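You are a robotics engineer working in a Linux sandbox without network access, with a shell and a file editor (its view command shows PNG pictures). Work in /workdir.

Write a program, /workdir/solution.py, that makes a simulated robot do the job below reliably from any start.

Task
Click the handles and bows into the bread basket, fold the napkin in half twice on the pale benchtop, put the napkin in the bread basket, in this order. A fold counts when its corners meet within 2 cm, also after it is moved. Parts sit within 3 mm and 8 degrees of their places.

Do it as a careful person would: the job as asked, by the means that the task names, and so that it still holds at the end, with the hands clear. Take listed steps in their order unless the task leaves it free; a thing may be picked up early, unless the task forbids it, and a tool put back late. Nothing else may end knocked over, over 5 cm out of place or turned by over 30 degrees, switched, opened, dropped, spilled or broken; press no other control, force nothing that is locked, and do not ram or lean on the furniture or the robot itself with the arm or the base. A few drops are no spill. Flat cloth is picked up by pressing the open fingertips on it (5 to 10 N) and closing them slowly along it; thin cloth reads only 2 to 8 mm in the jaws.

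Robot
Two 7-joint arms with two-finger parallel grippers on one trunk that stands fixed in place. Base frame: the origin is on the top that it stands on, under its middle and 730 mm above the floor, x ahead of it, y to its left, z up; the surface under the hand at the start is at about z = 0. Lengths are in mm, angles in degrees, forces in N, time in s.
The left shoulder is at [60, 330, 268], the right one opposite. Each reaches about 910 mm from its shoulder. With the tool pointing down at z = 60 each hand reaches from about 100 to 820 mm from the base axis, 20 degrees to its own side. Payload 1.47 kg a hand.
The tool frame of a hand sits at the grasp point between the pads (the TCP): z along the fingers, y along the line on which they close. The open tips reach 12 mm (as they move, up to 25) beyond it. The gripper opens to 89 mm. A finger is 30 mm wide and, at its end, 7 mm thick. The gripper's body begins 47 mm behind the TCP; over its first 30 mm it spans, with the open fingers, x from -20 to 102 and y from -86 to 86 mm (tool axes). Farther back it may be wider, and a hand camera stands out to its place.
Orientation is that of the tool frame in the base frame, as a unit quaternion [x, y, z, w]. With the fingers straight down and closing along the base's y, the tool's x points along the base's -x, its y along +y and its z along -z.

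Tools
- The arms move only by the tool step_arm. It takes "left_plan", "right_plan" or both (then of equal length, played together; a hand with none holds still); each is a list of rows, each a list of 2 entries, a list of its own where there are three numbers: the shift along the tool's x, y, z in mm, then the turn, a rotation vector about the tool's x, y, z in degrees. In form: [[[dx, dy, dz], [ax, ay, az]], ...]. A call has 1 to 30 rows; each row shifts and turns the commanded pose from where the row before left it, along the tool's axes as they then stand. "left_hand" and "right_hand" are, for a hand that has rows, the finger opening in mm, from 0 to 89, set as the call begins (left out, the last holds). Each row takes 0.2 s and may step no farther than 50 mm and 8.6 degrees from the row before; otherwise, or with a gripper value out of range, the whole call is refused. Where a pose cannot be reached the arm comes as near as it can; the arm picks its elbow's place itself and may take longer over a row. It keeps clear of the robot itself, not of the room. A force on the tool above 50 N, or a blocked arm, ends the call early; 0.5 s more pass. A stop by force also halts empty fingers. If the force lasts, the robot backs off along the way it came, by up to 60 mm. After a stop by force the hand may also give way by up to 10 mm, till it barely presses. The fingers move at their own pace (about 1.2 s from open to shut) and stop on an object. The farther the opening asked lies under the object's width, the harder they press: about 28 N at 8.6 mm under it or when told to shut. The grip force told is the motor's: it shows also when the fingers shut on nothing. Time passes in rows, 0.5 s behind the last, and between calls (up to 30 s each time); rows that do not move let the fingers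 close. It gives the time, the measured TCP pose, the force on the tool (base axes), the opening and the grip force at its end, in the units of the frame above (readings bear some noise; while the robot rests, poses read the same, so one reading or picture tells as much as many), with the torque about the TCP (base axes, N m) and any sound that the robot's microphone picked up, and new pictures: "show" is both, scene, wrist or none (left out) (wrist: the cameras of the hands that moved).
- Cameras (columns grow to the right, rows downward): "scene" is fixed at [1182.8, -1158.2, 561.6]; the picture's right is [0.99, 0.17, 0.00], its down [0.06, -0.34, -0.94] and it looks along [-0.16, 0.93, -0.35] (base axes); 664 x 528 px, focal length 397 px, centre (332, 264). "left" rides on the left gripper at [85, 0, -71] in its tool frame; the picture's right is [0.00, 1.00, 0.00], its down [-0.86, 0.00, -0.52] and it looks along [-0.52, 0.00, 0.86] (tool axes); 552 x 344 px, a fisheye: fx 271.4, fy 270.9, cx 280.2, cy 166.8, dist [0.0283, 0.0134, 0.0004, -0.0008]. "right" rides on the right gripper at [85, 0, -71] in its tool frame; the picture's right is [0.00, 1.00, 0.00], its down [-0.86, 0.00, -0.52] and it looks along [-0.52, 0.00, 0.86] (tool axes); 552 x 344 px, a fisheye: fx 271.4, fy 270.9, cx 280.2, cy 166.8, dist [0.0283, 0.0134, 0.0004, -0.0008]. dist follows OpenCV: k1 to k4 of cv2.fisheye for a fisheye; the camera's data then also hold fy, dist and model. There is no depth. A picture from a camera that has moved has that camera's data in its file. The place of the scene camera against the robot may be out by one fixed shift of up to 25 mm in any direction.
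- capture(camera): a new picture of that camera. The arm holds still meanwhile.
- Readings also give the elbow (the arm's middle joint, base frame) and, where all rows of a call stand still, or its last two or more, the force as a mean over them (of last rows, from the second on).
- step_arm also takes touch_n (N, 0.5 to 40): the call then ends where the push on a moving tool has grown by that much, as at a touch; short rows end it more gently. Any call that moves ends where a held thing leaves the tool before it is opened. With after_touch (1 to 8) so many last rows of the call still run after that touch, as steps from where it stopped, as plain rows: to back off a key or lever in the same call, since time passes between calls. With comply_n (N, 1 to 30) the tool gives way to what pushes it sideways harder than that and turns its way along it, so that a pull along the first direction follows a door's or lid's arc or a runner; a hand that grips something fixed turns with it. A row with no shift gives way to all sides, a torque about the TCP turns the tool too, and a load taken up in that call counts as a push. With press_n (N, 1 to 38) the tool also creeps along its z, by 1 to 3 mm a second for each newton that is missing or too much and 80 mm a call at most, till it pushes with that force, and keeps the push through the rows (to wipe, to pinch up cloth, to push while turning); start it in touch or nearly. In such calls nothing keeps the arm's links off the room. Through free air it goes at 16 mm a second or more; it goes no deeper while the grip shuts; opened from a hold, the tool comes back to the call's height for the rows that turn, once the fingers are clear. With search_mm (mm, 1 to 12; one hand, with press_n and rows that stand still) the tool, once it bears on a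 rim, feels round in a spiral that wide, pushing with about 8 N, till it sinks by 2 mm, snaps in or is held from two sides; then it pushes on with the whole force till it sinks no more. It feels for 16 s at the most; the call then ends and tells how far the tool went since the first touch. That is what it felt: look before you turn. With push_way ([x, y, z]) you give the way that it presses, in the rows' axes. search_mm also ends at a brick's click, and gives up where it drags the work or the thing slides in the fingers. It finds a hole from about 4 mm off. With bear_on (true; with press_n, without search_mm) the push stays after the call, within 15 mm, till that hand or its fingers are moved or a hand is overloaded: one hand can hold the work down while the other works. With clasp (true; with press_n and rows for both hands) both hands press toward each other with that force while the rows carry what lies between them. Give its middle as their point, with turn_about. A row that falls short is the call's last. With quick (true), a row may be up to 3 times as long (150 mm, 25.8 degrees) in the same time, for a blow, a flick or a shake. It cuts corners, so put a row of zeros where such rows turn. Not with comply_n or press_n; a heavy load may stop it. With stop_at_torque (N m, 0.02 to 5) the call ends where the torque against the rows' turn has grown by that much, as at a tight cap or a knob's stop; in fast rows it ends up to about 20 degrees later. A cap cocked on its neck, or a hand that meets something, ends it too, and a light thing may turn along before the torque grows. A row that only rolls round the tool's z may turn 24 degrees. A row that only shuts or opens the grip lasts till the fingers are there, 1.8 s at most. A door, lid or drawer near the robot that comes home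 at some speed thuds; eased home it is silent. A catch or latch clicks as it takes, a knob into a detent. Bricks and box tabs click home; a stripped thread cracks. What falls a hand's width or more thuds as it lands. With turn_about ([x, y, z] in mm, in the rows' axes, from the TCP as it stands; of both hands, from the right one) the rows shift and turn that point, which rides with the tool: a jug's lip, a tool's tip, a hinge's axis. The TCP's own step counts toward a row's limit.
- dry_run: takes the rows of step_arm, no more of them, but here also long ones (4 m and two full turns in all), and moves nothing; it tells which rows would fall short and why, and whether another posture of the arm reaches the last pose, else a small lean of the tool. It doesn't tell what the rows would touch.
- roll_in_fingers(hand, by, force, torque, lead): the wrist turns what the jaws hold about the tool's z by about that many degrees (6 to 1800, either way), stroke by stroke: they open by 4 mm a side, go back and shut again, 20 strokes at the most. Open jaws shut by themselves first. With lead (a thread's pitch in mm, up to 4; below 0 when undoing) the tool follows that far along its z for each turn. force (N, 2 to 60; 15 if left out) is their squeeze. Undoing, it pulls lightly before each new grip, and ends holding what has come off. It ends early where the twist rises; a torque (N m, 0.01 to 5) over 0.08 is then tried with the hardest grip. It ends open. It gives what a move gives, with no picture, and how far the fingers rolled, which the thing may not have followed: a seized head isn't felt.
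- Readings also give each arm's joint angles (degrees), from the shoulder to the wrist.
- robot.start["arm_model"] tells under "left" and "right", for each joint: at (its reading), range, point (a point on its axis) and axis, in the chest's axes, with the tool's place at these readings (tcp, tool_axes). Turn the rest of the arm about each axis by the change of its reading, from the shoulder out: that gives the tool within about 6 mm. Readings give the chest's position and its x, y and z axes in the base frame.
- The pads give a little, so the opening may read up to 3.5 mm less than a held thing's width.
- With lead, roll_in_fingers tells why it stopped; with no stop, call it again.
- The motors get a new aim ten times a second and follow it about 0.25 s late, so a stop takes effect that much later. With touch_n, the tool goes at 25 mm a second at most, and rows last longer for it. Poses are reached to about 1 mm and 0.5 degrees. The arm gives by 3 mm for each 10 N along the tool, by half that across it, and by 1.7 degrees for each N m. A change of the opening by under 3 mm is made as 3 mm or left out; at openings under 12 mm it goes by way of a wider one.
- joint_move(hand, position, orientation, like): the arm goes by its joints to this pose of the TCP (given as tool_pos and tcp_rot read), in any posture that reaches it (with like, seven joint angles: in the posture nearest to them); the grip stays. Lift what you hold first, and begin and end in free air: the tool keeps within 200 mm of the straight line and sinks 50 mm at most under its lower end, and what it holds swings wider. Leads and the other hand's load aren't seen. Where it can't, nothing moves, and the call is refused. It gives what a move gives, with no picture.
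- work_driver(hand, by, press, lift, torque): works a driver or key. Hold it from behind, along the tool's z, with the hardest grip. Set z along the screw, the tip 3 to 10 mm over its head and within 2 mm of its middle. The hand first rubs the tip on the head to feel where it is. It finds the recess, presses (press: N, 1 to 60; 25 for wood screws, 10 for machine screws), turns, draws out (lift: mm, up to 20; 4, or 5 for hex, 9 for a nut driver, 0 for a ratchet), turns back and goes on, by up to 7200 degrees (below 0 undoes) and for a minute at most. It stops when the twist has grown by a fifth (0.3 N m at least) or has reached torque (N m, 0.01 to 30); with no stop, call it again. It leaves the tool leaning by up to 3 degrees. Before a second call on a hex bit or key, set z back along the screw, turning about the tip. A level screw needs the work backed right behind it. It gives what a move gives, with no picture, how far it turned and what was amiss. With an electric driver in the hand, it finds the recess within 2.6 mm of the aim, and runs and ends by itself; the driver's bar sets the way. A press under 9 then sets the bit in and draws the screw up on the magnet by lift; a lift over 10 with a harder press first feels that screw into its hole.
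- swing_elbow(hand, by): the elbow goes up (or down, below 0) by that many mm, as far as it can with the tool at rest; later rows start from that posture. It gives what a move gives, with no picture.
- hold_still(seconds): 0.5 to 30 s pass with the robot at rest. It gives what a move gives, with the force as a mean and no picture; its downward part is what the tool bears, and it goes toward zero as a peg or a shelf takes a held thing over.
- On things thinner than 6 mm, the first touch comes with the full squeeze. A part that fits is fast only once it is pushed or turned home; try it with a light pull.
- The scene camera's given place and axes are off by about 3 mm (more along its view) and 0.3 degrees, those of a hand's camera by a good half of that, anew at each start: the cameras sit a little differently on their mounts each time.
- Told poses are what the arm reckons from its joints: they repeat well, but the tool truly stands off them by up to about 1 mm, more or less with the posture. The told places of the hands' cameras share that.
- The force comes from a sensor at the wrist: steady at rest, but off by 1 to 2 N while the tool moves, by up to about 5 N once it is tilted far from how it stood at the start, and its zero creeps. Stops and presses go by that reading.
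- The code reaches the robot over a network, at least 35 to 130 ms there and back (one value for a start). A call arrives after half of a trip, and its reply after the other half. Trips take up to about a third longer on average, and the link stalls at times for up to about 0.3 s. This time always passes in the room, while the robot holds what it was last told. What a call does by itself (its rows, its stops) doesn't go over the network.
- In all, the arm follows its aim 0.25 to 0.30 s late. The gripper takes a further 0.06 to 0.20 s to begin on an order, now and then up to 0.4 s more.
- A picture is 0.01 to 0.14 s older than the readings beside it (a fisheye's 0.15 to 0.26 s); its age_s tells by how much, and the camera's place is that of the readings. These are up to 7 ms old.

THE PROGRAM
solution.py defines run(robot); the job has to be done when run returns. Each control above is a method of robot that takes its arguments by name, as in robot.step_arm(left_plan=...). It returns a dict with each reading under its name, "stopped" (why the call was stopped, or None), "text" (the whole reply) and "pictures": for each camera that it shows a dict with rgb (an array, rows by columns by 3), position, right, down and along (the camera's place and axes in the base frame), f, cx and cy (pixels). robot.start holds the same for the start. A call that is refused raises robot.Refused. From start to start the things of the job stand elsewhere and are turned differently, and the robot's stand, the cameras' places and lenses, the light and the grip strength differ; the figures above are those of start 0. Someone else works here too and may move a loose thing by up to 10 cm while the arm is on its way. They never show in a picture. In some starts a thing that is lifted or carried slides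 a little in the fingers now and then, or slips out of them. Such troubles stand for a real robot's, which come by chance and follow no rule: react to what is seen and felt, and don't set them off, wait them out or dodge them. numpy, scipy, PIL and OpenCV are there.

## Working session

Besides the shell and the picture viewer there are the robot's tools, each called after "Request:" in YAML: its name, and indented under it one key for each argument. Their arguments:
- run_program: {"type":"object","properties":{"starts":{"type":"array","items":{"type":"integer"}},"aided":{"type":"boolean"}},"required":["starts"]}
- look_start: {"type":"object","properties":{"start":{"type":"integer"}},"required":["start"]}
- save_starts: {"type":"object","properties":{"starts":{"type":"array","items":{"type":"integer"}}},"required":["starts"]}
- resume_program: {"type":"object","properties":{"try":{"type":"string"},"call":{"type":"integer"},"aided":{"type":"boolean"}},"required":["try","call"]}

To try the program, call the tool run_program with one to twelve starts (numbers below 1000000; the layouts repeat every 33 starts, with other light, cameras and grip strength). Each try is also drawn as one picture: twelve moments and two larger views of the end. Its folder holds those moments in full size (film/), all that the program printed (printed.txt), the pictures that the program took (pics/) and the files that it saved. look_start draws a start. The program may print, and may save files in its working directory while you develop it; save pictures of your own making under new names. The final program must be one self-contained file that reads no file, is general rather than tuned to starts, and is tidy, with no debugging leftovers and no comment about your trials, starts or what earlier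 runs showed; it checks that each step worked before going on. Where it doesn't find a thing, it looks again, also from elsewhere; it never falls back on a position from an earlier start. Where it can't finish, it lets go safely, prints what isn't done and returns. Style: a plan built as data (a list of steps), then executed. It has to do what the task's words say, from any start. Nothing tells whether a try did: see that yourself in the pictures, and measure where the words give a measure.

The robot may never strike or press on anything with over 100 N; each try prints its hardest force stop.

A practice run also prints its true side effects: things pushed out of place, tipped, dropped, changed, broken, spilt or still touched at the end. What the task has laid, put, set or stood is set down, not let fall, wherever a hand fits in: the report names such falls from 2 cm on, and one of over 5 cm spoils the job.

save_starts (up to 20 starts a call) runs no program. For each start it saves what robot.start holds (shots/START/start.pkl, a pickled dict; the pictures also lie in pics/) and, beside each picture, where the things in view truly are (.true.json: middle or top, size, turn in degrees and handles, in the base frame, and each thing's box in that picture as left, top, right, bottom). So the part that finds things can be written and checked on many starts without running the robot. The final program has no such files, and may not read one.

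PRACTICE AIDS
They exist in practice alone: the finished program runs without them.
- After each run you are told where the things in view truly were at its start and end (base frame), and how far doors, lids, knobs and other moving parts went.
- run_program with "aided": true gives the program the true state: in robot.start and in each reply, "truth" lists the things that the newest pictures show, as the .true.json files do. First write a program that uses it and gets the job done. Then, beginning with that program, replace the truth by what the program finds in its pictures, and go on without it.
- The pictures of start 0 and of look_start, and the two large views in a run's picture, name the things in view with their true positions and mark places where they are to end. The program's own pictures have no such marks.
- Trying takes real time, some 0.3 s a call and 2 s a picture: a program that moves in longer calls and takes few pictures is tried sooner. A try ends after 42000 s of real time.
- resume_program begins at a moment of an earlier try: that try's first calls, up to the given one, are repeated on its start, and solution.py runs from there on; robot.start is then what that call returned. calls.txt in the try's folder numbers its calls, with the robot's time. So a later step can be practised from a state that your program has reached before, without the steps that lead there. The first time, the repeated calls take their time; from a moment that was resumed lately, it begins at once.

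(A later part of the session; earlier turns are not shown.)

```bash
cd /workdir && cat src/m_napkin.py
```

```text
# ---------------------------------------------------------------- handling the napkin

NARROW_PINCH = 32         # takes the top layer
WIDE_PINCH = 58           # takes all layers
PLEAT = 1.3, 13           # what the jaws read on a proper pleat, at least and at most
INSET = 16                # of a pinch at a corner: from one hem ...
LIP = 25                  # ... and from the hem that its ridge runs along
HEM_AT = 35               # how far from the bench's edge the front hem comes to lie
# Ways of the hands, as depths from the bench's edge and heights. Drawn over the edge, a hem can't tuck under.
LAYING_OUT = [(130, 300), (70, 380), (-25, 350), (-25, 265), (90, 225), (240, 125), (287, 50)]
DRAWN_OUT = (323, 38)
FOLDING = [(90, 200), (-25, 195), (-25, 132), (45, 118), (155, 48), (180, 36)]
OVER_THE_RIM = [(-160, 215), (-160, 150), (-90, 135), (-10, 105), (35, 55), (52, 40)]     # from the basket's middle


class Pinch(NamedTuple):
    p: np.ndarray
    ridge: float          # heading of the pleat, with the bulk of the cloth to its left; it forms best along the weave
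    width: float = NARROW_PINCH
    side: int = 0         # the side of the hand that it is meant for, if any

    def poses(self):
        return [Pose(at_height(self.p, tip_depth(self.width)), pointing(self.ridge + flip)) for flip in (0, 180)]


def corner_pinch(corner, side):
    """The pinch at a corner with its ridge along the left (1) or the right (-1) hem."""
    along, inward = corner.inward + 45 * side, corner.inward - 45 * side
    return Pinch(corner.p + INSET * way(along) + LIP * way(inward), inward - 90, side=side)


def tilted(pose, vector):
    """The pose turned about the shut fingertips."""
    tip = pose.to_base([0, 0, tip_depth(0)])
    return Pose(tip + turn(vector) @ (pose.p - tip), turn(vector) @ pose.R)


class Hold(NamedTuple):
    """How the napkin hangs between both hands."""
    facings: dict         # of the hands' cameras, from the bench's length
    span: float
    frame: Pose           # the hands keep to either side of its y axis


class NapkinWork:
    """Spreads the napkin, folds it twice and lays it in the basket."""

    def __init__(self, scene):
        self.scene, self.rig = scene, scene.rig
        self.left, self.right = self.rig.arms
        self.cloth = self.hems = None

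    # ---- looking

    def look(self, distance=430, shifts=in_a_row(-110, 0, 110), arms=None):
        """Finds the napkin as it lies now; gives the views."""
        for farther in (0, 40, 90):
            target = at_height(self.scene.napkin_at, 0)
            views = self.rig.look(target, distance + farther, shifts, arms)
            self.cloth = Cloth(views, level(target, self.scene.yaw))
            self.scene.napkin_at = self.cloth.middle
            if self.cloth.whole or arms:
                break
        return views

    def inner_rim(self, holder):
        """Pinches on that rim of the trailing napkin which faces the free hand."""
        held = holder.pose.p
        self.look(380, in_a_row(-50, 50), [self.rig.other(holder)])
        rim, trailing = self.cloth.outline, heading(self.cloth.middle - held)
        for length in (225, 250, 195):
            ring = rim[np.abs(apart(rim, held) - length) < 6]
            if len(ring):
                yield self.cloth.pinch_near(min(ring, key=lambda p: holder.side * wrap(heading(p - held) - trailing)))

    def hem_end(self, holder):
        """The pinch at the far end of the hem that runs straight from the holding hand."""
        held = holder.pose.p
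        target = at_height(held, 0) - self.scene.area.R @ [50 * holder.side, NAPKIN - 60, 0]
        views = self.rig.look(target, 380, in_a_row(-80, 0, 80), [self.rig.other(holder)])
        for corner in agreeing(views, level(target, self.scene.yaw), (440, 440)):
            off = wrap(heading(held - corner.p) - corner.inward)
            if 235 < apart(corner.p, held) < 305 and abs(off + 45 * holder.side) < 25:
                yield corner_pinch(corner, -holder.side)

    # ---- pinching

    def pinch(self, arm, pose, width):
        """Presses the open fingertips on the cloth and shuts them."""
        rig = self.rig
        for wider in (0, 8, 16):
            rig.reach(arm, pose.shifted(40 * UP), opening=width + wider)
            rig.glide(arm, pose.shifted(-8 * UP), stride=5, touch_n=4)
            rig.wait(arm, 3, press_n=8)
            rig.wait(arm, 2, opening=0, press_n=8)
            rig.glide(arm, arm.pose.shifted(8 * UP))
            if PLEAT[0] <= arm.opening < PLEAT[1]:
                return
            self.let_go([arm], width, rise=20)
        raise Setback("the fingers did not get hold of the napkin")

    def carry(self, paths, stride=22, **options):
        stopped = self.rig.glide_all(paths, stride=stride, **options)
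        if min(arm.opening for arm in paths) < EMPTY:
            raise Setback("the napkin has left the fingers")
        if stopped and "touch_n" not in options:
            raise Setback(f"the napkin could not be carried: {stopped}")

    def let_go(self, arms, opening=34, rise=70, **options):
        for _ in range(3):
            self.rig.play({arm: [STILL] * 2 for arm in arms}, opening=opening, **options)
            if min(arm.opening for arm in arms) > opening - 6:
                break
            self.rig.glide_all({arm: [arm.pose.shifted(8 * UP)] for arm in arms})
        self.rig.glide_all({arm: [arm.pose.shifted(rise * UP)] for arm in arms}, stride=20)

    def holding(self):
        return [arm for arm in self.rig.arms if EMPTY < arm.opening < 15]

    def put_down(self):
        """Lays whatever hangs from the fingers on the bench and lets go."""
        area = self.scene.area
        self.left.stays = self.right.stays = False
        holding = self.holding()
        if holding and max(arm.pose.p[2] for arm in holding) > 75:
            if len(holding) == 1:
                self.rig.park(self.rig.other(holding[0]))
            middle = np.mean([arm.pose.p for arm in holding], 0)
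            shift = at_height(area.to_base([0, 230, 0]) - middle, 0)
            self.rig.glide_all({arm: [arm.pose.lifted_to(max(middle[2], 240)), arm.pose.shifted(shift / 2).lifted_to(220),
                                      arm.pose.shifted(shift).lifted_to(50)] for arm in holding}, stride=22)
            self.scene.napkin_at = area.to_base([0, 160, 0])
        if holding:
            self.let_go(holding)

    def fits(self, poses, opening):
        return all(room(pose, opening, self.rig.boxes) > 5 for pose in poses)

    # ---- with one hand

    def take_single(self, pinches, route):
        """Takes the napkin at the handiest of some pinches, given with their costs; route yields ways on, with theirs."""
        def ways(pinch):
            for arm, pose in itertools.product(self.rig.arms, pinch.poses()):
                if pinch.side in (0, arm.side) and self.fits([pose], pinch.width) and np.isfinite(arm.strain(pose)):
                    yield from cheapest((cost + arm.strain(pose.lifted_to(LOW_TRAVEL_Z), pose, *onward), (arm, pinch, pose, onward))
                                        for cost, onward in route(arm, pinch, pose) if self.fits(between(pose, *onward), 30))[:1]

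        for _, (arm, pinch, pose, onward) in best_first(pinches, ways):
            if self.rig.try_travel(arm, pose, *onward):
                self.pinch(arm, pose, pinch.width)
                return arm, onward
        raise Setback("no hand can take the napkin where it lies")

    def lane(self, holder, facing):
        """The line along which a hand is to lay a hem for the other hand to take up its end, and the cost of that."""
        area, options = self.scene.area, []
        for cost, aside in enumerate(holder.side * np.array([110, 70, 30])):
            grips = {holder: self.track(holder, facing + 90 * holder.side, aside, [DRAWN_OUT]),
                     self.rig.other(holder): Pinch(area.to_base([aside, HEM_AT + INSET, 0]), self.scene.yaw + 90).poses()}
            ways = self.ways_abreast(grips, LAYING_OUT[::2], area, {holder: facing})
            options.append((min([12] + [way[0] for way in ways]) + cost, aside))
        return min(options)

    def trail(self, corners):
        """Lifts the napkin by a corner and trails it over the bench: the hem square to the pleat comes to lie straight."""
        area, cloth = self.scene.area, self.cloth
        pinches = [(150 * max(0, 0.98 - corner.score), corner_pinch(corner, side)) for corner in corners[:3] for side in (1, -1)]
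        rim = cloth.outline[area.to_own(cloth.outline)[:, 1] > 10][::15]
        tips = rim[np.argsort(-apart(rim, cloth.middle))]
        pinches += [(25 + 2 * rank, cloth.pinch_near(p)) for rank, p in enumerate(tips[::max(1, len(tips) // 10)])]
        lanes = {(arm, facing): self.lane(arm, facing) for arm in self.rig.arms for facing in (0, 180)}

        def route(arm, pinch, pose):
            yaw = heading(-pose.R[:, 0])
            facing = round(yaw - pinch.ridge) % 360
            cost, aside = lanes[arm, facing]
            top = min((area.to_base([aside - across * arm.side, 70, 400]) for across in (170, 130, 90)),
                      key=lambda p: arm.strain(arm.easiest(p, heading(arm.base - p))) // 3)
            later = self.track(arm, facing + 90 * arm.side, aside, LAYING_OUT[::2]) + self.track(arm, facing, aside, LAYING_OUT[:1])
            for more, slant in enumerate((150, 130, 110)):
                short = wrap(self.scene.yaw + slant * arm.side - pinch.ridge)
                for twist in (short, short - 360 * np.sign(short)):
                    rising = [arm.easiest(top, yaw + twist * part) for part in (0.1, 0.55, 1)]
                    end = self.track(arm, facing + slant * arm.side, aside, [DRAWN_OUT])
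                    yield cost + more + (twist / 150) ** 2, [pose.lifted_to(150), *rising, *end, *later]

        arm, onward = self.take_single(pinches, route)
        self.carry({arm: onward[:5]}, stride=26)
        self.scene.napkin_at = (onward[3].p + onward[4].p) / 2
        facing = round(heading(-onward[-1].R[:, 0]) - self.scene.yaw) % 360
        return arm, facing, lanes[arm, facing][1]

    # ---- with both hands

    def track(self, arm, facing, aside, stops, frame=None):
        """A hand's poses through some depths and heights over the work area, leant to and fro as eases the arm."""
        frame, poses = frame or self.scene.area, []
        for depth, z in stops:
            pose = frame.carrying(Pose(np.array([aside, depth, z]), pointing(facing)))
            leant = {lean: tilted(pose, lean * frame.R[:, 0]) for lean in (range(-45, 46, 15) if z > 40 else [0])}
            pose = leant[min(leant, key=lambda lean: arm.strain(leant[lean]) + (lean / 28) ** 2)]
            while not self.fits([pose], 36):
                pose = pose.shifted(8 * UP)
            poses.append(pose)
        return poses

    def abreast(self, hold, stops):
        return {arm: self.track(arm, hold.facings[arm], arm.side * hold.span / 2, stops, hold.frame) for arm in self.rig.arms}

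    def ways_abreast(self, grips, stops, frame, facings):
        """Yields the costs, paths and holds with which both hands can go from some grips through some stops."""
        arms = self.rig.arms
        for poses in itertools.product(*(grips[arm] for arm in arms)):
            line, middle = poses[0].p - poses[1].p, (poses[0].p + poses[1].p) / 2
            twist, span = wrap(self.scene.yaw - heading(line)), norm(line[:2])
            if abs(twist) > 135 or not self.fits(poses, NARROW_PINCH):
                continue
            grip, halfway = dict(zip(arms, poses)), turn([0, 0, twist / 2])
            centre = at_height((middle + frame.to_base([0, stops[0][0], 0])) / 2, 0)
            nearest = {arm: 90 * round(wrap(heading(-grip[arm].R[:, 0]) + twist - self.scene.yaw) / 90) for arm in arms}
            hold = Hold({**nearest, **facings}, span, frame)
            paths = self.abreast(hold, stops)
            for arm, pose in grip.items():
                paths[arm][:0] = pose, pose.lifted_to(LOW_TRAVEL_Z), Pose(centre + halfway @ at_height(pose.p - middle, 200), halfway @ pose.R)
            yield self.rig.strain(paths), paths, hold

    def take_pair(self, choices, stops, frame=None, facings=None):
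        """Takes the napkin with both hands and lifts it. Each choice gives the free hands' pinches; facings is for a holding hand."""
        rig, facings, ways = self.rig, facings or {}, []
        for pinches in choices:
            grips = {arm: pinches[arm].poses() if arm in pinches else [arm.pose] for arm in rig.arms}
            self.left.stays = self.right.stays = False
            ways += [(*way, pinches) for way in self.ways_abreast(grips, stops, frame or self.scene.area, facings) if way[0] < 25]
        for _, paths, hold, pinches in cheapest(ways)[:6]:
            self.left.stays, self.right.stays = self.left in facings, self.right in facings
            order = sorted(pinches, key=lambda arm: arm.parked)
            for arm in order:
                grip = paths[arm][0]
                if not any(rig.try_travel(arm, grip.shifted(aside * arm.side * way(self.scene.yaw)).lifted_to(110), grip,
                                          onward=paths[arm]) for aside in (0, 70, 140)):
                    break
                self.pinch(arm, grip, pinches[arm].width)
                arm.stays = True
            else:
                self.left.stays = self.right.stays = False
                self.carry({arm: path[1:4] for arm, path in paths.items()}, stride=20)
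                return hold
            if arm is not order[0]:
                break
        raise Setback("the two hands do not get at the napkin")

    def hang(self, choices, frame=None, facings=None):
        """Hangs the napkin taut between both hands and draws it onto the bench."""
        hold = self.take_pair(choices, LAYING_OUT, frame, facings)
        self.carry(self.abreast(hold._replace(span=NAPKIN), LAYING_OUT[:1]), stride=5, touch_n=4)
        self.carry(self.abreast(hold._replace(span=apart(self.left.pose.p, self.right.pose.p) - 6), LAYING_OUT[1:]))
        self.scene.napkin_at = hold.frame.to_base([0, HEM_AT + NAPKIN / 2, 0])

    # ---- steps

    def open_out(self, corners):
        """Takes a corner, lays one of its hems straight and hangs the napkin from that."""
        area = self.scene.area
        holder, facing, aside = self.trail(corners)
        helper, holder.stays = self.rig.other(holder), True
        lane = area.shifted((aside - 110 * holder.side) * area.R[:, 0])
        self.hang([{helper: pinch} for pinch in self.inner_rim(holder)], lane, {holder: facing + 90 * holder.side})
        self.let_go([helper], 45)
        self.carry({holder: self.track(holder, facing + 90 * holder.side, area.to_own(holder.pose.p)[0], [DRAWN_OUT])}, stride=15)
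        holder.stays = True
        self.hang([{helper: pinch} for pinch in self.hem_end(holder)], area, {holder: facing})

    def spread(self):
        """Opens the napkin out, round after round, till a half of it lies flat."""
        for _ in range(4):
            corners = agreeing(self.look(), self.cloth.plan.frame)
            self.hems = [hem for hem in flat_halves(self.cloth, corners)]
            if self.hems:
                return
            ends = [{self.left: corner_pinch(a, side), self.right: corner_pinch(b, -side)}
                    for hem in straight_hems(self.cloth, corners) for side, (a, b) in ((1, hem), (-1, hem[::-1]))]
            try:
                try:
                    self.hang(ends)
                except Setback:
                    if self.holding():
                        raise
                    self.open_out(corners)
            except Setback as setback:
                print(f"  while spreading: {setback}")
            self.put_down()

    def check_spread(self):
        if not self.hems:
            raise Setback("the napkin would not open out")

    def fold_once(self):
        """Lifts the napkin by the ends of a centre line, so that its halves fall together, and lays it on its side."""
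        lines = [[Pinch(hem.to_base([side * (NAPKIN / 2 - 22), NAPKIN / 2, 0]), heading(hem.R[:, 0])) for side in (1, -1)]
                 for hem in self.hems]
        hold = self.take_pair([dict(zip(self.rig.arms, ends)) for line in lines for ends in (line, line[::-1])], FOLDING)
        self.lay(self.abreast(hold, FOLDING), 3)

    def fold_again(self):
        """The same with one hand, across the middle of the strip."""
        def route(arm, pinch, pose):
            for facing, (cost, aside) in itertools.product((0, 180), enumerate((30, -20, 80))):
                yield cost / 2, [pose.lifted_to(FOLDING[0][1])] + self.track(arm, facing, aside, FOLDING)

        strip, _ = self.cloth.rectangle(self.scene.yaw)
        arm, onward = self.take_single([(0, Pinch(strip.p, heading(strip.R[:, 1]), WIDE_PINCH))], route)
        self.lay({arm: onward}, 4)

    def put_in_basket(self):
        """Takes the folded napkin by its last fold and draws it into the basket over the front rim."""
        square, size = self.cloth.rectangle(self.scene.yaw + 90)
        basket = self.scene.basket.carrying(level([0, 0, 0], 90))

        def route(arm, pinch, pose):
            R = turn([0, 0, wrap(heading(basket.R[:, 0]) - heading(square.R[:, 0]))]) @ pose.R
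            yield 0, [pose.lifted_to(190)] + [Pose(basket.to_base([x, 0, z]) - 15 * R[:, 0], R) for x, z in OVER_THE_RIM]

        pinch = Pinch(square.to_base([size[0] / 2 - 27, 0, 0]), heading(square.R[:, 1]), WIDE_PINCH)
        arm, onward = self.take_single([(0, pinch)], route)
        self.lay({arm: onward}, 3)

    def lay(self, paths, pause):
        """Carries the hanging napkin along some paths, lets it come to rest after some of their poses, and lets go."""
        self.carry({arm: path[:pause] for arm, path in paths.items()}, stride=15)
        self.rig.play({arm: [STILL] * 3 for arm in paths})
        self.carry({arm: path[pause:] for arm, path in paths.items()}, stride=15)
        self.scene.napkin_at = np.mean([arm.pose.p for arm in paths], 0) - 55 * way(self.scene.yaw + 90)
        self.let_go(list(paths))

    def check_shape(self, length, width, yaw):
        """Makes sure that the napkin lies as a full rectangle of this size."""
        self.look(330, in_a_row(-60, 60))
        _, size = self.cloth.rectangle(yaw)
        if np.abs(size - 6 - [length, width]).max() > 15 or self.cloth.area < 0.9 * size.prod():
            raise Setback(f"the napkin measures {size.round()} and is not folded square")

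    def check_in_basket(self):
        self.check_shape(NAPKIN / 2, NAPKIN / 2, heading(self.scene.basket.R[:, 0]))
        if self.scene.basket_gap(self.cloth.outline).max() > -10:
            raise Setback("the napkin is not well inside the basket")


def straight_hems(cloth, corners):
    """The left and the right corner, as seen from the bulk of the cloth, of each hem that lies straight."""
    for left, right in itertools.permutations(corners, 2):
        along = heading(left.p - right.p)
        if (left.parity != right.parity and abs(apart(left.p, right.p) - NAPKIN + 4) < 16 and min(left.score, right.score) > 0.93
                and max(abs(wrap(left.inward - along - 135)), abs(wrap(right.inward - along - 45))) < 20
                and apart(np.linspace(left.p, right.p, 20)[:, None], cloth.outline).min(1).max() < 25):
            yield left, right


def flat_halves(cloth, corners):
    """The frames of those hems behind which a good half of the napkin lies flat and whole."""
    for left, right in straight_hems(cloth, corners):
        hem = level((left.p + right.p) / 2, heading(left.p - right.p))
        rim = hem.to_base([(side * NAPKIN / 2, depth, 0) for side in (1, -1) for depth in range(0, 220, 20)]
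                          + [(x, 0, 0) for x in range(-120, 121, 40)])
        if cloth.area > 0.8 * NAPKIN ** 2 and apart(rim[:, None], cloth.outline).min(1).max() < 18:
            yield hem
```

```bash
cd /workdir && cat src/a_head.py src/b_geom.py src/c_arm.py
```

```text
"""Clicks the handles and bows into the bread basket, folds the napkin twice and lays it in.

Lengths are in mm, angles in degrees, forces in N; places are in the robot's base frame.
"""
import contextlib
import functools
import itertools
from typing import Callable, NamedTuple

import cv2
import numpy as np
from scipy import cluster, ndimage, optimize
from scipy.spatial.transform import Rotation

# ---------------------------------------------------------------- geometry

UP = np.array([0.0, 0.0, 1.0])


class Setback(Exception):
    """A try at a step went wrong; the step may be tried again."""


def unit(v):
    v = np.asarray(v, float)
    return v / (np.linalg.norm(v, axis=-1, keepdims=True) + 1e-12)


def norm(v):
    return np.linalg.norm(v, axis=-1)


def way(yaw):
    """The level unit vector of a heading."""
    return np.array([np.cos(np.radians(yaw)), np.sin(np.radians(yaw)), 0.0])


def heading(v):
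    return float(np.degrees(np.arctan2(v[1], v[0])))


def wrap(angle, period=360.0):
    return (angle + period / 2) % period - period / 2


def at_height(p, z):
    return np.array([p[0], p[1], z], float)


def apart(a, b):
    """The level distance between points."""
    return norm(np.asarray(a)[..., :2] - np.asarray(b)[..., :2])


def turn(vector):
    """The matrix of a rotation vector in degrees."""
    return cv2.Rodrigues(np.radians(np.asarray(vector, float)))[0]


def turn_of(matrix):
    return Rotation.from_matrix(matrix).as_rotvec(degrees=True)


def bending(one, other):
    """The least turn that takes one direction to another."""
    return Rotation.align_vectors([other], [one])[0].as_matrix()


def pointing(yaw, lean=0.0):
    """Tool axes with the fingers down, the camera looking toward yaw and the tips leaning that way."""
    return turn([0, 0, yaw]) @ turn([0, 180 - lean, 0])


class Pose(NamedTuple):
    p: np.ndarray
    R: np.ndarray

    def shifted(self, by):
        return Pose(self.p + by, self.R)

    def lifted_to(self, z):
        return Pose(at_height(self.p, z), self.R)

    def to_base(self, points):
        return self.p + np.asarray(points, float) @ self.R.T

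    def to_own(self, points):
        return (np.asarray(points, float) - self.p) @ self.R

    def carrying(self, other):
        """The pose, in the base frame, of what has the pose other in this frame."""
        return Pose(self.to_base(other.p), self.R @ other.R)

    def inverse(self):
        return Pose(-self.p @ self.R, self.R.T)


def level(p, yaw):
    return Pose(np.asarray(p, float), turn([0, 0, yaw]))


def turned(pose, vector):
    """The pose turned about its own axes."""
    return Pose(pose.p, pose.R @ turn(vector))


def tilt(vector):
    """The angle between a unit vector and the upright."""
    return float(np.degrees(np.arccos(np.clip(vector[2], -1, 1))))


def cheapest(options):
    """Options, given with their costs, in the order of these; without those of endless cost."""
    return sorted((option for option in options if np.isfinite(option[0])), key=lambda option: option[0])


def best_first(rough, refine):
    """Yields what refine makes of rough options, with the costs, cheapest first, refining no more than is needed."""
    rough, ready = cheapest(rough), []
    while rough or ready:
        if rough and (not ready or rough[0][0] + 2 < ready[0][0]):
            cost, option = rough.pop(0)
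            ready = cheapest(ready + [(cost + more, refined) for more, refined in refine(option)])
        else:
            yield ready.pop(0)


# ---------------------------------------------------------------- arms

STILL = [[0, 0, 0], [0, 0, 0]]
WIDE = 89                 # the full opening
EMPTY = 0.6               # jaws that read less hold nothing
WRIST = 247               # from the TCP back to the wrist's last bend
TRAVEL_Z = 190            # height of the TCP above which nothing on the bench is in the way
LOW_TRAVEL_Z = 150        # the same where the arm can't get that high
BENCH_DEPTH = 800
WALL_GAP = 90             # what joints keep from the wall behind the bench
CLUTTER = 560, 360        # the depth from which, and the height up to which, they keep off what stands along that wall
SIGHT = 18                # how far the middle of a hand's clear view leans from the fingers' way
PARK_YAW = {"left": -15, "right": 200}      # from the bench's length
POST = np.array([[0, 0, 30, 55], [0, 0, 100, 55]] + [[-0.27 * z, 0, 100 + z, 45] for z in range(75, 500, 75)])
HAND = np.array([[0, 0, -110, 42], [0, 45, -65, 25], [0, -45, -65, 25], [78, 0, -80, 38], [0, 0, 0, 25]])


def between(*poses):
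    """The poses with others put in between, so that no step is long."""
    steps = [poses[0]]
    for a, b in zip(poses, poses[1:]):
        spin = turn_of(a.R.T @ b.R)
        count = int(max(norm(b.p - a.p) / 130, norm(spin) / 50)) + 1
        steps += [Pose(a.p + (b.p - a.p) * i / count, a.R @ turn(spin * i / count)) for i in range(1, count)] + [b]
    return steps


def gap(balls, others):
    """The least room between two sets of balls, given as rows of x, y, z and radius."""
    return (norm(balls[:, None, :3] - others[:, :3]) - balls[:, None, 3] - others[:, 3]).min()


def cylinder(radius, *heights):
    return np.array([radius * way(angle) + z * UP for angle in range(0, 360, 30) for z in heights])


def in_a_row(*shifts):
    return [(shift, 0) for shift in shifts]


def tip_depth(opening):
    """How far the fingertips reach beyond the TCP."""
    return float(np.interp(opening, [0, 15, 30, 45, 55, 70, 89], [24.6, 25.4, 25, 23.7, 22.1, 18.9, 12.6]))


@functools.cache
def hand_points(opening):
    """Points on the hand's outside in the tool frame, from the fingertips back to the wrist."""
    half, tip = opening / 2, tip_depth(opening)
    edge = [(15, half, tip), (15, half + 7.5, tip), (15, half + 7.5, tip - 8), (15, half + 8, tip - 16), (15, half + 9, tip - 26),
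            (15, half + 12, tip - 37), (15, half + 19, tip - 46), (15, half + 28, tip - 58),
            (20, 56 + opening / 3, -47), (20, 25, -47), (20, 56 + opening / 3, -80)]
    fingers = [(x * a, y * b, z) for x, y, z in edge for a in (-1, -0.5, 0, 0.5, 1) for b in (-1, 1)]
    camera = [(x, y, z) for x in (45, 60, 75, 90, 102) for y in (-22, 0, 22) for z in (-47, -90)]
    return np.vstack([fingers, camera, cylinder(42, -100, -125, -150, -175, -200)])


class Box(NamedTuple):
    pose: Pose
    half: tuple

    def distance(self, points):
        beyond = np.abs(self.pose.to_own(points)) - self.half
        return norm(np.maximum(beyond, 0)) + np.minimum(beyond.max(-1), 0)


def room(pose, opening, boxes):
    """How far the hand keeps from some boxes."""
    points = pose.to_base(hand_points(opening))
    return min((box.distance(points).min() for box in boxes if apart(box.pose.p, pose.p) < 400), default=np.inf)


class Arm:
    """The readings and the kinematics of one arm."""

    def __init__(self, rig, name, model, chest):
        self.rig, self.name, self.side = rig, name, 1 if name == "left" else -1
        self.parked = self.stays = False      # stays: it holds something where it is while the other arm works
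        self.hang = 0                         # how far what it holds reaches below the fingertips
        self.mount = level([0, 0, 0], 0)      # where its camera truly sits, in the camera's told frame
        self.rest, self.limits = np.radians(model["at"]), np.radians(model["range"])
        self.points, self.axes = chest.to_base(model["point"]), unit(model["axis"]) @ chest.R.T
        self.tool = chest.carrying(Pose(model["tcp"], Rotation.from_matrix(np.transpose(model["tool_axes"])).as_matrix()))
        self.base, self.sense = at_height(self.points[0], 0), np.sign(self.axes[0, 2])

    def read(self, what):
        return self.rig.reply[f"{self.name}_{what}"]

    @property
    def pose(self):
        return Pose(np.array(self.read("tool_pos")), Rotation.from_quat(self.read("tcp_rot")).as_matrix())

    @property
    def opening(self):
        return self.read("opening")

    @property
    def joints(self):
        return np.radians(self.read("joint angles"))

    @property
    def force(self):
        return np.array(self.rig.reply.get(f"{self.name}_mean force") or self.read("ft_force"))

    def chain(self, q):
        """The tool's pose and the joints' points and axes at these joint angles (radians)."""
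        R, t, points, axes = np.eye(3), np.zeros(3), np.empty((7, 3)), np.empty((7, 3))
        for i, vector in enumerate(self.axes * (q - self.rest)[:, None]):
            points[i], axes[i] = R @ self.points[i] + t, R @ self.axes[i]
            R = R @ cv2.Rodrigues(vector)[0]
            t = points[i] - R @ self.points[i]
        return Pose(t, R).carrying(self.tool), points, axes

    def balls(self, q):
        """Balls that stand for the arm, from its foot to its hand."""
        tool, points, _ = self.chain(q)
        shoulder, elbow, wrist = points[1], points[3], points[4]
        centres = [self.base + 40 * UP, self.base + 150 * UP, shoulder, (shoulder + elbow) / 2, elbow,
                   (2 * elbow + wrist) / 3, (elbow + 2 * wrist) / 3, wrist, points[6], *tool.to_base(HAND[:, :3])]
        return np.c_[centres, [78, 78, 100, 125, 110, 55, 55, 55, 55, *HAND[:, 3]]]

    def solve(self, pose, q):
        """The joint angles that lead from q to a pose; None where it is out of reach that way."""
        low, high = self.limits[:, 0] + 0.1, self.limits[:, 1] - 0.1
        low[3] = 0.72
        for _ in range(20):
            tool, points, axes = self.chain(q)
            error = np.r_[pose.p - tool.p, 200 * cv2.Rodrigues(pose.R @ tool.R.T)[0].ravel()]
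            if np.abs(error).max() < 1:
                return q
            ease = np.array([1, 1, 0.3, 1, 1, 1, 1])
            for _ in range(2):
                J = np.vstack([np.cross(axes, tool.p - points).T, 200 * axes.T]) * ease
                step = ease * (J.T @ np.linalg.solve(J @ J.T + 100 * np.eye(6), error))
                ease = ease * ~((q <= low) & (step < 0) | (q >= high) & (step > 0))
            q = np.clip(q + step / max(1, np.abs(step).max() / 0.6), low, high)
        return None

    def seeds(self, pose):
        """Rough postures for a pose, elbow up: the wrist as usual and, close by, turned over."""
        wrist = pose.p - WRIST * pose.R[:, 2] - self.base
        roll = heading(wrist) - heading(pose.R[:, 1]) - 90
        yield np.radians([self.sense * heading(wrist), 5, 0, 105, 0, 65, self.sense * wrap(roll)])
        for side in (1, -1) if norm(wrist[:2]) < 300 else ():
            yield np.radians([self.sense * heading(wrist), -20, 0, 150, 160 * side, -50,
                              self.sense * wrap(roll + 180) + 15 * side])

    def posture(self, *poses):
        """The strain of going through these poses in the easiest posture, and the joint angles at each."""
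        best = np.inf, None
        for q in self.seeds(poses[0]):
            path, stops, least = [], [], 50
            for pose in between(*poses):
                q = self.solve(pose, q)
                least = min(least, -np.inf if q is None else self.rig.leeway(self, q))
                if least < 0:
                    break
                path.append(q)
                stops += [q] * any(pose is given for given in poses)
            else:
                _, lift, swivel, elbow, twist, wrist, roll = np.degrees(path).T
                strain = ((np.minimum(0, lift + 45) / 15) ** 2 + (swivel / 50) ** 2 + ((elbow - 100) / 52) ** 4 + (twist / 100) ** 2
                          + (np.maximum(0, 35 - abs(wrist)) / 15) ** 2 + (roll / 135) ** 4).max() + ((50 - least) / 13) ** 2
                if strain < best[0]:
                    best = strain, stops
        return best

    def strain(self, *poses):
        return self.posture(*poses)[0]

    def above(self, *poses):
        """The pose in free air from which the hand comes down to these poses."""
        overs = [poses[0].lifted_to(max(poses[0].p[2], z)) for z in (TRAVEL_Z + self.hang, TRAVEL_Z, LOW_TRAVEL_Z)]
        return next((over for over in overs if np.isfinite(self.strain(over, *poses))), overs[-1])

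    def easiest(self, p, yaw):
        """The pose at a place with the tips leant outward or inward as far as eases the arm."""
        across = np.cross(unit(at_height(p, 0) - self.base), UP)
        poses = {lean: Pose(p, turn(lean * across) @ pointing(yaw)) for lean in (0, 14, 28, 42, -14, -28)}
        return poses[min(poses, key=lambda lean: self.strain(poses[lean]) + (lean / 25) ** 2)]


class Rig:
    """Moves the two arms and keeps the newest readings."""

    def __init__(self, robot):
        self.robot, self.reply, self.bench = robot, robot.start, None
        self.boxes, self.snapped = [], False      # what stands on the bench; whether a click has been heard
        self.looks, self.vain_looks = [], []      # the targets and headings of this try's looks, and of those of failed tries
        self.losses = []                          # the places under the hands when things left them, the latest first
        chest = Pose(np.array(robot.start["chest position"]), np.transpose(robot.start["chest axes"]))
        self.arms = [Arm(self, name, robot.start["arm_model"][name], chest) for name in ("left", "right")]

    def other(self, arm):
        return self.arms[1 - self.arms.index(arm)]

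    def call(self, control, **args):
        try:
            self.reply = getattr(self.robot, control)(**args)
        except self.robot.Refused as refusal:
            raise Setback(f"{control} was refused: {refusal}") from None
        self.snapped |= "heard: snap" in self.reply["text"]
        if "left the tool" in str(self.reply["stopped"]):
            self.losses[:0] = [at_height(arm.pose.p, 0) for arm in self.arms if not arm.parked]
        return self.reply

    def leeway(self, arm, q):
        """How far a posture keeps from the other arm's foot; below zero also where it would touch anything else."""
        balls = arm.balls(q)
        _, depth, z = self.bench.to_own(balls[4:, :3]).T
        if depth.max() > BENCH_DEPTH - WALL_GAP or ((depth > CLUTTER[0]) & (z < CLUTTER[1])).any():
            return -1
        low = balls[4:9][balls[4:9, 2] - balls[4:9, 3] < 110]
        if len(low) and min([(low[:, 2] - low[:, 3]).min()] + [(box.distance(low[:, :3]) - low[:, 3]).min() for box in self.boxes]) < 15:
            return -1
        other = self.other(arm)
        if other.stays and gap(balls[2:], other.balls(other.joints)[2:]) < 10:
            return -1
        if gap(balls[4:], POST) < 0 or gap(balls[7:], balls[:3]) < -10:
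            return -1
        return gap(balls[4:], balls[:3] + np.r_[other.base - arm.base, 0])

    def strain(self, paths):
        """The strain of taking one arm or both along their poses, in step."""
        total, shapes = 0, []
        for arm, poses in paths.items():
            strain, stops = arm.posture(*poses)
            if stops is None:
                return np.inf
            total += strain
            shapes.append([arm.balls(q) for q in stops])
        least = min(map(gap, *shapes)) if len(shapes) == 2 else np.inf
        return total + (max(0, 25 - least) / 15) ** 2 if least > -5 else np.inf

    def rows(self, paths, stride, swing):
        """The rows that take each arm along its poses, all arms in step."""
        plans = {arm: [] for arm in paths}
        now = {arm: arm.pose for arm in paths}
        for goals in zip(*paths.values()):
            legs = {arm: (goal.p - now[arm].p, turn_of(now[arm].R.T @ goal.R)) for arm, goal in zip(paths, goals)}
            count = max(int(max(norm(shift) / stride, norm(spin) / swing)) + 1 for shift, spin in legs.values())
            for (arm, (shift, spin)), goal in zip(legs.items(), goals):
                for i in range(count):
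                    own = shift @ now[arm].R @ turn(spin * i / count)
                    plans[arm].append([(own / count).tolist(), (spin / count).tolist()])
                now[arm] = goal
        return plans

    def play(self, plans, opening=None, **options):
        """Runs rows; tells why they were stopped, if they were."""
        for first in range(0, max(map(len, plans.values())), 30):
            args = {f"{arm.name}_plan": rows[first:first + 30] for arm, rows in plans.items()}
            if opening is not None:
                args.update({f"{arm.name}_hand": float(opening) for arm in plans})
            for arm in plans:
                arm.parked = False
            if self.call("step_arm", **args, **options)["stopped"]:
                break
        return self.reply["stopped"]

    def glide_all(self, paths, stride=35, swing=8, **options):
        plans = self.rows(paths, stride, swing)
        return self.play({arm: rows + [STILL] for arm, rows in plans.items()}, **options)

    def glide(self, arm, *poses, **options):
        return self.glide_all({arm: poses}, **options)

    def reach(self, arm, *poses, **options):
        """Glides through free air and makes sure that the tool arrives."""
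        stopped = self.glide(arm, *poses, **options)
        if not stopped and norm(arm.pose.p - poses[-1].p) > 1.2:
            stopped = self.glide(arm, poses[-1])
        if stopped or norm(arm.pose.p - poses[-1].p) > 5:
            raise Setback(f"the {arm.name} hand did not get to its place: {stopped or 'out of reach'}")

    def wait(self, arm, rows=1, **options):
        return self.play({arm: [STILL] * rows}, **options)

    def can_glide(self, paths):
        plans = self.rows(paths, 4000, 360)
        text = self.robot.dry_run(**{f"{arm.name}_plan": rows for arm, rows in plans.items()})["text"]
        return "fall short" not in text

    def rise(self, arm):
        """Takes the hand straight up, clear of all that stands on the bench."""
        if arm.pose.p[2] < LOW_TRAVEL_Z - 5:
            self.glide(arm, arm.above(arm.pose))

    def swing_to(self, arm, pose, *onward):
        """Goes by the joints to a pose in free air, in a posture that suits the onward poses too."""
        stops = arm.posture(pose, *onward)[1]
        if stops is None:
            raise Setback(f"the {arm.name} hand can't reach {pose.p.round()}")
        self.rise(arm)
        arm.parked = False
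        if arm.opening > EMPTY and arm.read("gripper_force") > 5:
            self.swing_in(arm, stops[0])
        for _ in range(8):
            if self.swing(arm, pose, stops[0]) or not any(self.swing(arm, arm.chain(q)[0], q) for q in self.stopovers(arm, stops[0])):
                break
        if norm(arm.pose.p - pose.p) > 10:
            raise Setback(f"the {arm.name} arm finds no way to {pose.p.round()}")

    def swing(self, arm, pose, q):
        """One move by the joints; tells whether the way was free and the robot took it on."""
        other = self.other(arm)
        if min(gap(arm.balls(step)[2:], other.balls(other.joints)[2:]) for step in np.linspace(arm.joints, q, 12)[1:]) < -10:
            return False
        try:
            self.call("joint_move", hand=arm.name, position=pose.p.tolist(),
                      orientation=Rotation.from_matrix(pose.R).as_quat().tolist(), like=np.degrees(q).tolist())
        except Setback:
            return False
        if self.reply["stopped"]:
            raise Setback(f"the {arm.name} arm was held up: {self.reply['stopped']}")
        return True

    def swing_in(self, arm, goal):
        """Goes part of the way to a goal inside the arc that leads there, so that nothing is carried along the bench's edge."""
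        q = min(np.linspace(arm.joints, goal, 9)[2:-2], key=lambda q: self.bench.to_own(arm.chain(q)[0].p)[1])
        tool = arm.chain(q)[0]
        for short in np.array([220, 180, 140]) - self.bench.to_own(tool.p)[1]:
            pose = tool.shifted(short * self.bench.R[:, 1])
            stop = arm.solve(pose, q) if short > 40 and apart(tool.p, arm.pose.p) > 60 else None
            if stop is not None and self.leeway(arm, stop) > 20 and self.swing(arm, pose, stop):
                return

    def stopovers(self, arm, goal):
        """Yields postures, safe to go to, in which some of the joints have turned toward a goal."""
        other = self.other(arm)
        for joints, share in itertools.product(([5], [4, 6], [0, 1, 2, 3], range(7)), (1, 0.5)):
            change = share * (goal - arm.joints) * np.isin(range(7), joints)
            if np.abs(change).max() > 0.2 and all(
                    self.leeway(arm, q) > 0 and arm.chain(q)[0].p[2] > LOW_TRAVEL_Z - 10
                    and gap(arm.balls(q)[2:], other.balls(other.joints)[2:]) > 0 for q in arm.joints + np.linspace(0, change, 9)[1:]):
                yield arm.joints + change

    def park(self, arm):
        """Swings the arm out along the bench, away from the work."""
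        if not arm.parked and not arm.stays:
            yaw = heading(self.bench.R[:, 0]) + PARK_YAW[arm.name]
            self.swing_to(arm, Pose(arm.base + 590 * way(yaw) + 280 * UP, pointing(yaw + 180)))
            arm.parked = True

    def travel(self, arm, *poses):
        """Brings the hand over the first of some poses, at a height where it touches nothing."""
        self.park(self.other(arm))
        self.swing_to(arm, arm.above(*poses), *poses)

    def try_travel(self, arm, *poses, onward=()):
        """Travels, if the arm can and then also gets through the poses; tells whether it did."""
        try:
            self.park(self.other(arm))
            stays, self.other(arm).stays = self.other(arm).stays, False
            try:
                self.swing_to(arm, arm.above(*poses), *poses, *onward)
            finally:
                self.other(arm).stays = stays
        except Setback:
            return False
        return self.can_glide({arm: poses})

    def begin_try(self, again):
        """After a setback, things are looked at from other sides than before."""
        self.looks, self.vain_looks = [], (self.vain_looks + self.looks) * again

    def see(self, arm):
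        return View(self.robot.capture(camera=arm.name)["pictures"][arm.name], arm.opening, arm.mount)

    def look(self, target, distance, shifts=((0, 0),), arms=None, yaws=range(0, 360, 30)):
        """Views of a target from the easiest pose, with the camera shifted sideways and ahead by each of some amounts."""
        options = []
        for arm, yaw, slant in itertools.product(arms or self.arms, yaws, (0, 15, 30, 45)):
            R = pointing(yaw, slant - SIGHT)
            eye = target + distance * (np.cos(np.radians(slant)) * UP - np.sin(np.radians(slant)) * way(yaw))
            poses = [Pose(eye - R @ CAMERA.p + aside * R[:, 1] + ahead * way(yaw), R) for aside, ahead in shifts]
            if min(room(pose, 0, self.boxes) for pose in poses) < 20:
                continue
            moving = 0.3 * (arm.parked and not self.other(arm).parked) + norm(turn_of(arm.pose.R.T @ R)) / 600
            stale = sum(apart(p, target) < 40 and abs(wrap(yaw - tried)) < 50 for p, tried in self.vain_looks)
            options.append((arm.strain(*poses) + (slant / 22) ** 2 + moving + 3 * stale, arm, yaw, poses))
        for _, arm, yaw, poses in cheapest(options)[:6]:
            with contextlib.suppress(Setback):
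                self.travel(arm, *poses)
                self.looks.append((target, yaw))
                views = []
                for pose in poses:
                    self.reach(arm, pose, opening=0)
                    views.append(self.see(arm))
                return views
        raise Setback(f"no hand can look at {target.round()}")
```

Request:
resume_program:
  try: "057_start17"
  call: 115
  aided: true

```text
start 17: the program ran to its end; ended at 372 s after 99 calls; force stops 0; side effects: none; picture: runs/114_start17/film.png
truly, at the start (base frame, mm): rope handle middle [399.0, -200.0, 44.0], turned 99.0 degrees; rope handle middle [392.0, -151.0, 44.0], turned 99.0 degrees; twine bow middle [305.0, 10.0, 19.0], turned 176.0 degrees; twine bow middle [409.0, -37.0, 25.0], turned 99.0 degrees; twine bow middle [418.0, 35.0, 19.0], turned 180.0 degrees; napkin middle [253.0, 190.0, 14.0], its own corners [[396.0, 155.0, 1.0], [322.0, 159.0, 1.0], [102.0, 259.0, 1.0], [259.0, 126.0, 1.0]], 31% lying open; pale benchtop top [120.0, 230.0, 0.0], turned 90.0 degrees; bread basket top [305.0, 540.0, 5.0], turned 90.0 degrees; bread basket middle [305.0, 540.0, 23.0], turned 90.0 degrees; handle board middle [382.0, -92.0, 11.0], turned 99.0 degrees
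truly, at the end (base frame, mm): rope handle middle [399.0, -200.0, 44.0], turned 99.0 degrees; rope handle middle [392.0, -151.0, 44.0], turned 99.0 degrees; twine bow middle [305.0, 10.0, 19.0], turned 176.0 degrees; twine bow middle [409.0, -37.0, 25.0], turned 99.0 degrees; twine bow middle [419.0, 31.0, 19.0], turned -166.0 degrees; napkin middle [401.0, 249.0, 2.0], its own corners [[485.0, 95.0, 1.0], [470.0, 404.0, 2.0], [468.0, 402.0, 1.0], [478.0, 96.0, 1.0]], 50% lying open; pale benchtop top [120.0, 230.0, 0.0], turned 90.0 degrees; bread basket top [302.0, 548.0, 5.0], turned 91.0 degrees; handle board middle [382.0, -92.0, 11.0], turned 99.0 degrees; bread basket middle [302.0, 548.0, 23.0], turned 91.0 degrees
T 0312 lead [] du-2 [-5,5,0,1,316,-3] (3.3,3.3) [-1,5,3,0,256,-7] L[-2,4,5,2,150,-3] t244
T 0312 tent [] du0 [-5,4,0,3,311,-3] (9.6,2.1) [-2,3,3,2,246,10] L[0,7,6,6,139,17] t278
T 0312 both [] du0 [-4,7,2,7,308,-3] (2.1,2.7) [1,8,5,2,251,-5] L[0,8,5,2,134,-3] t318
T 0312 lead [] du1 [0,8,1,4,305,-1] (2.7,2.7) [2,8,1,2,248,-4] L[1,8,2,3,134,-13] t359
```

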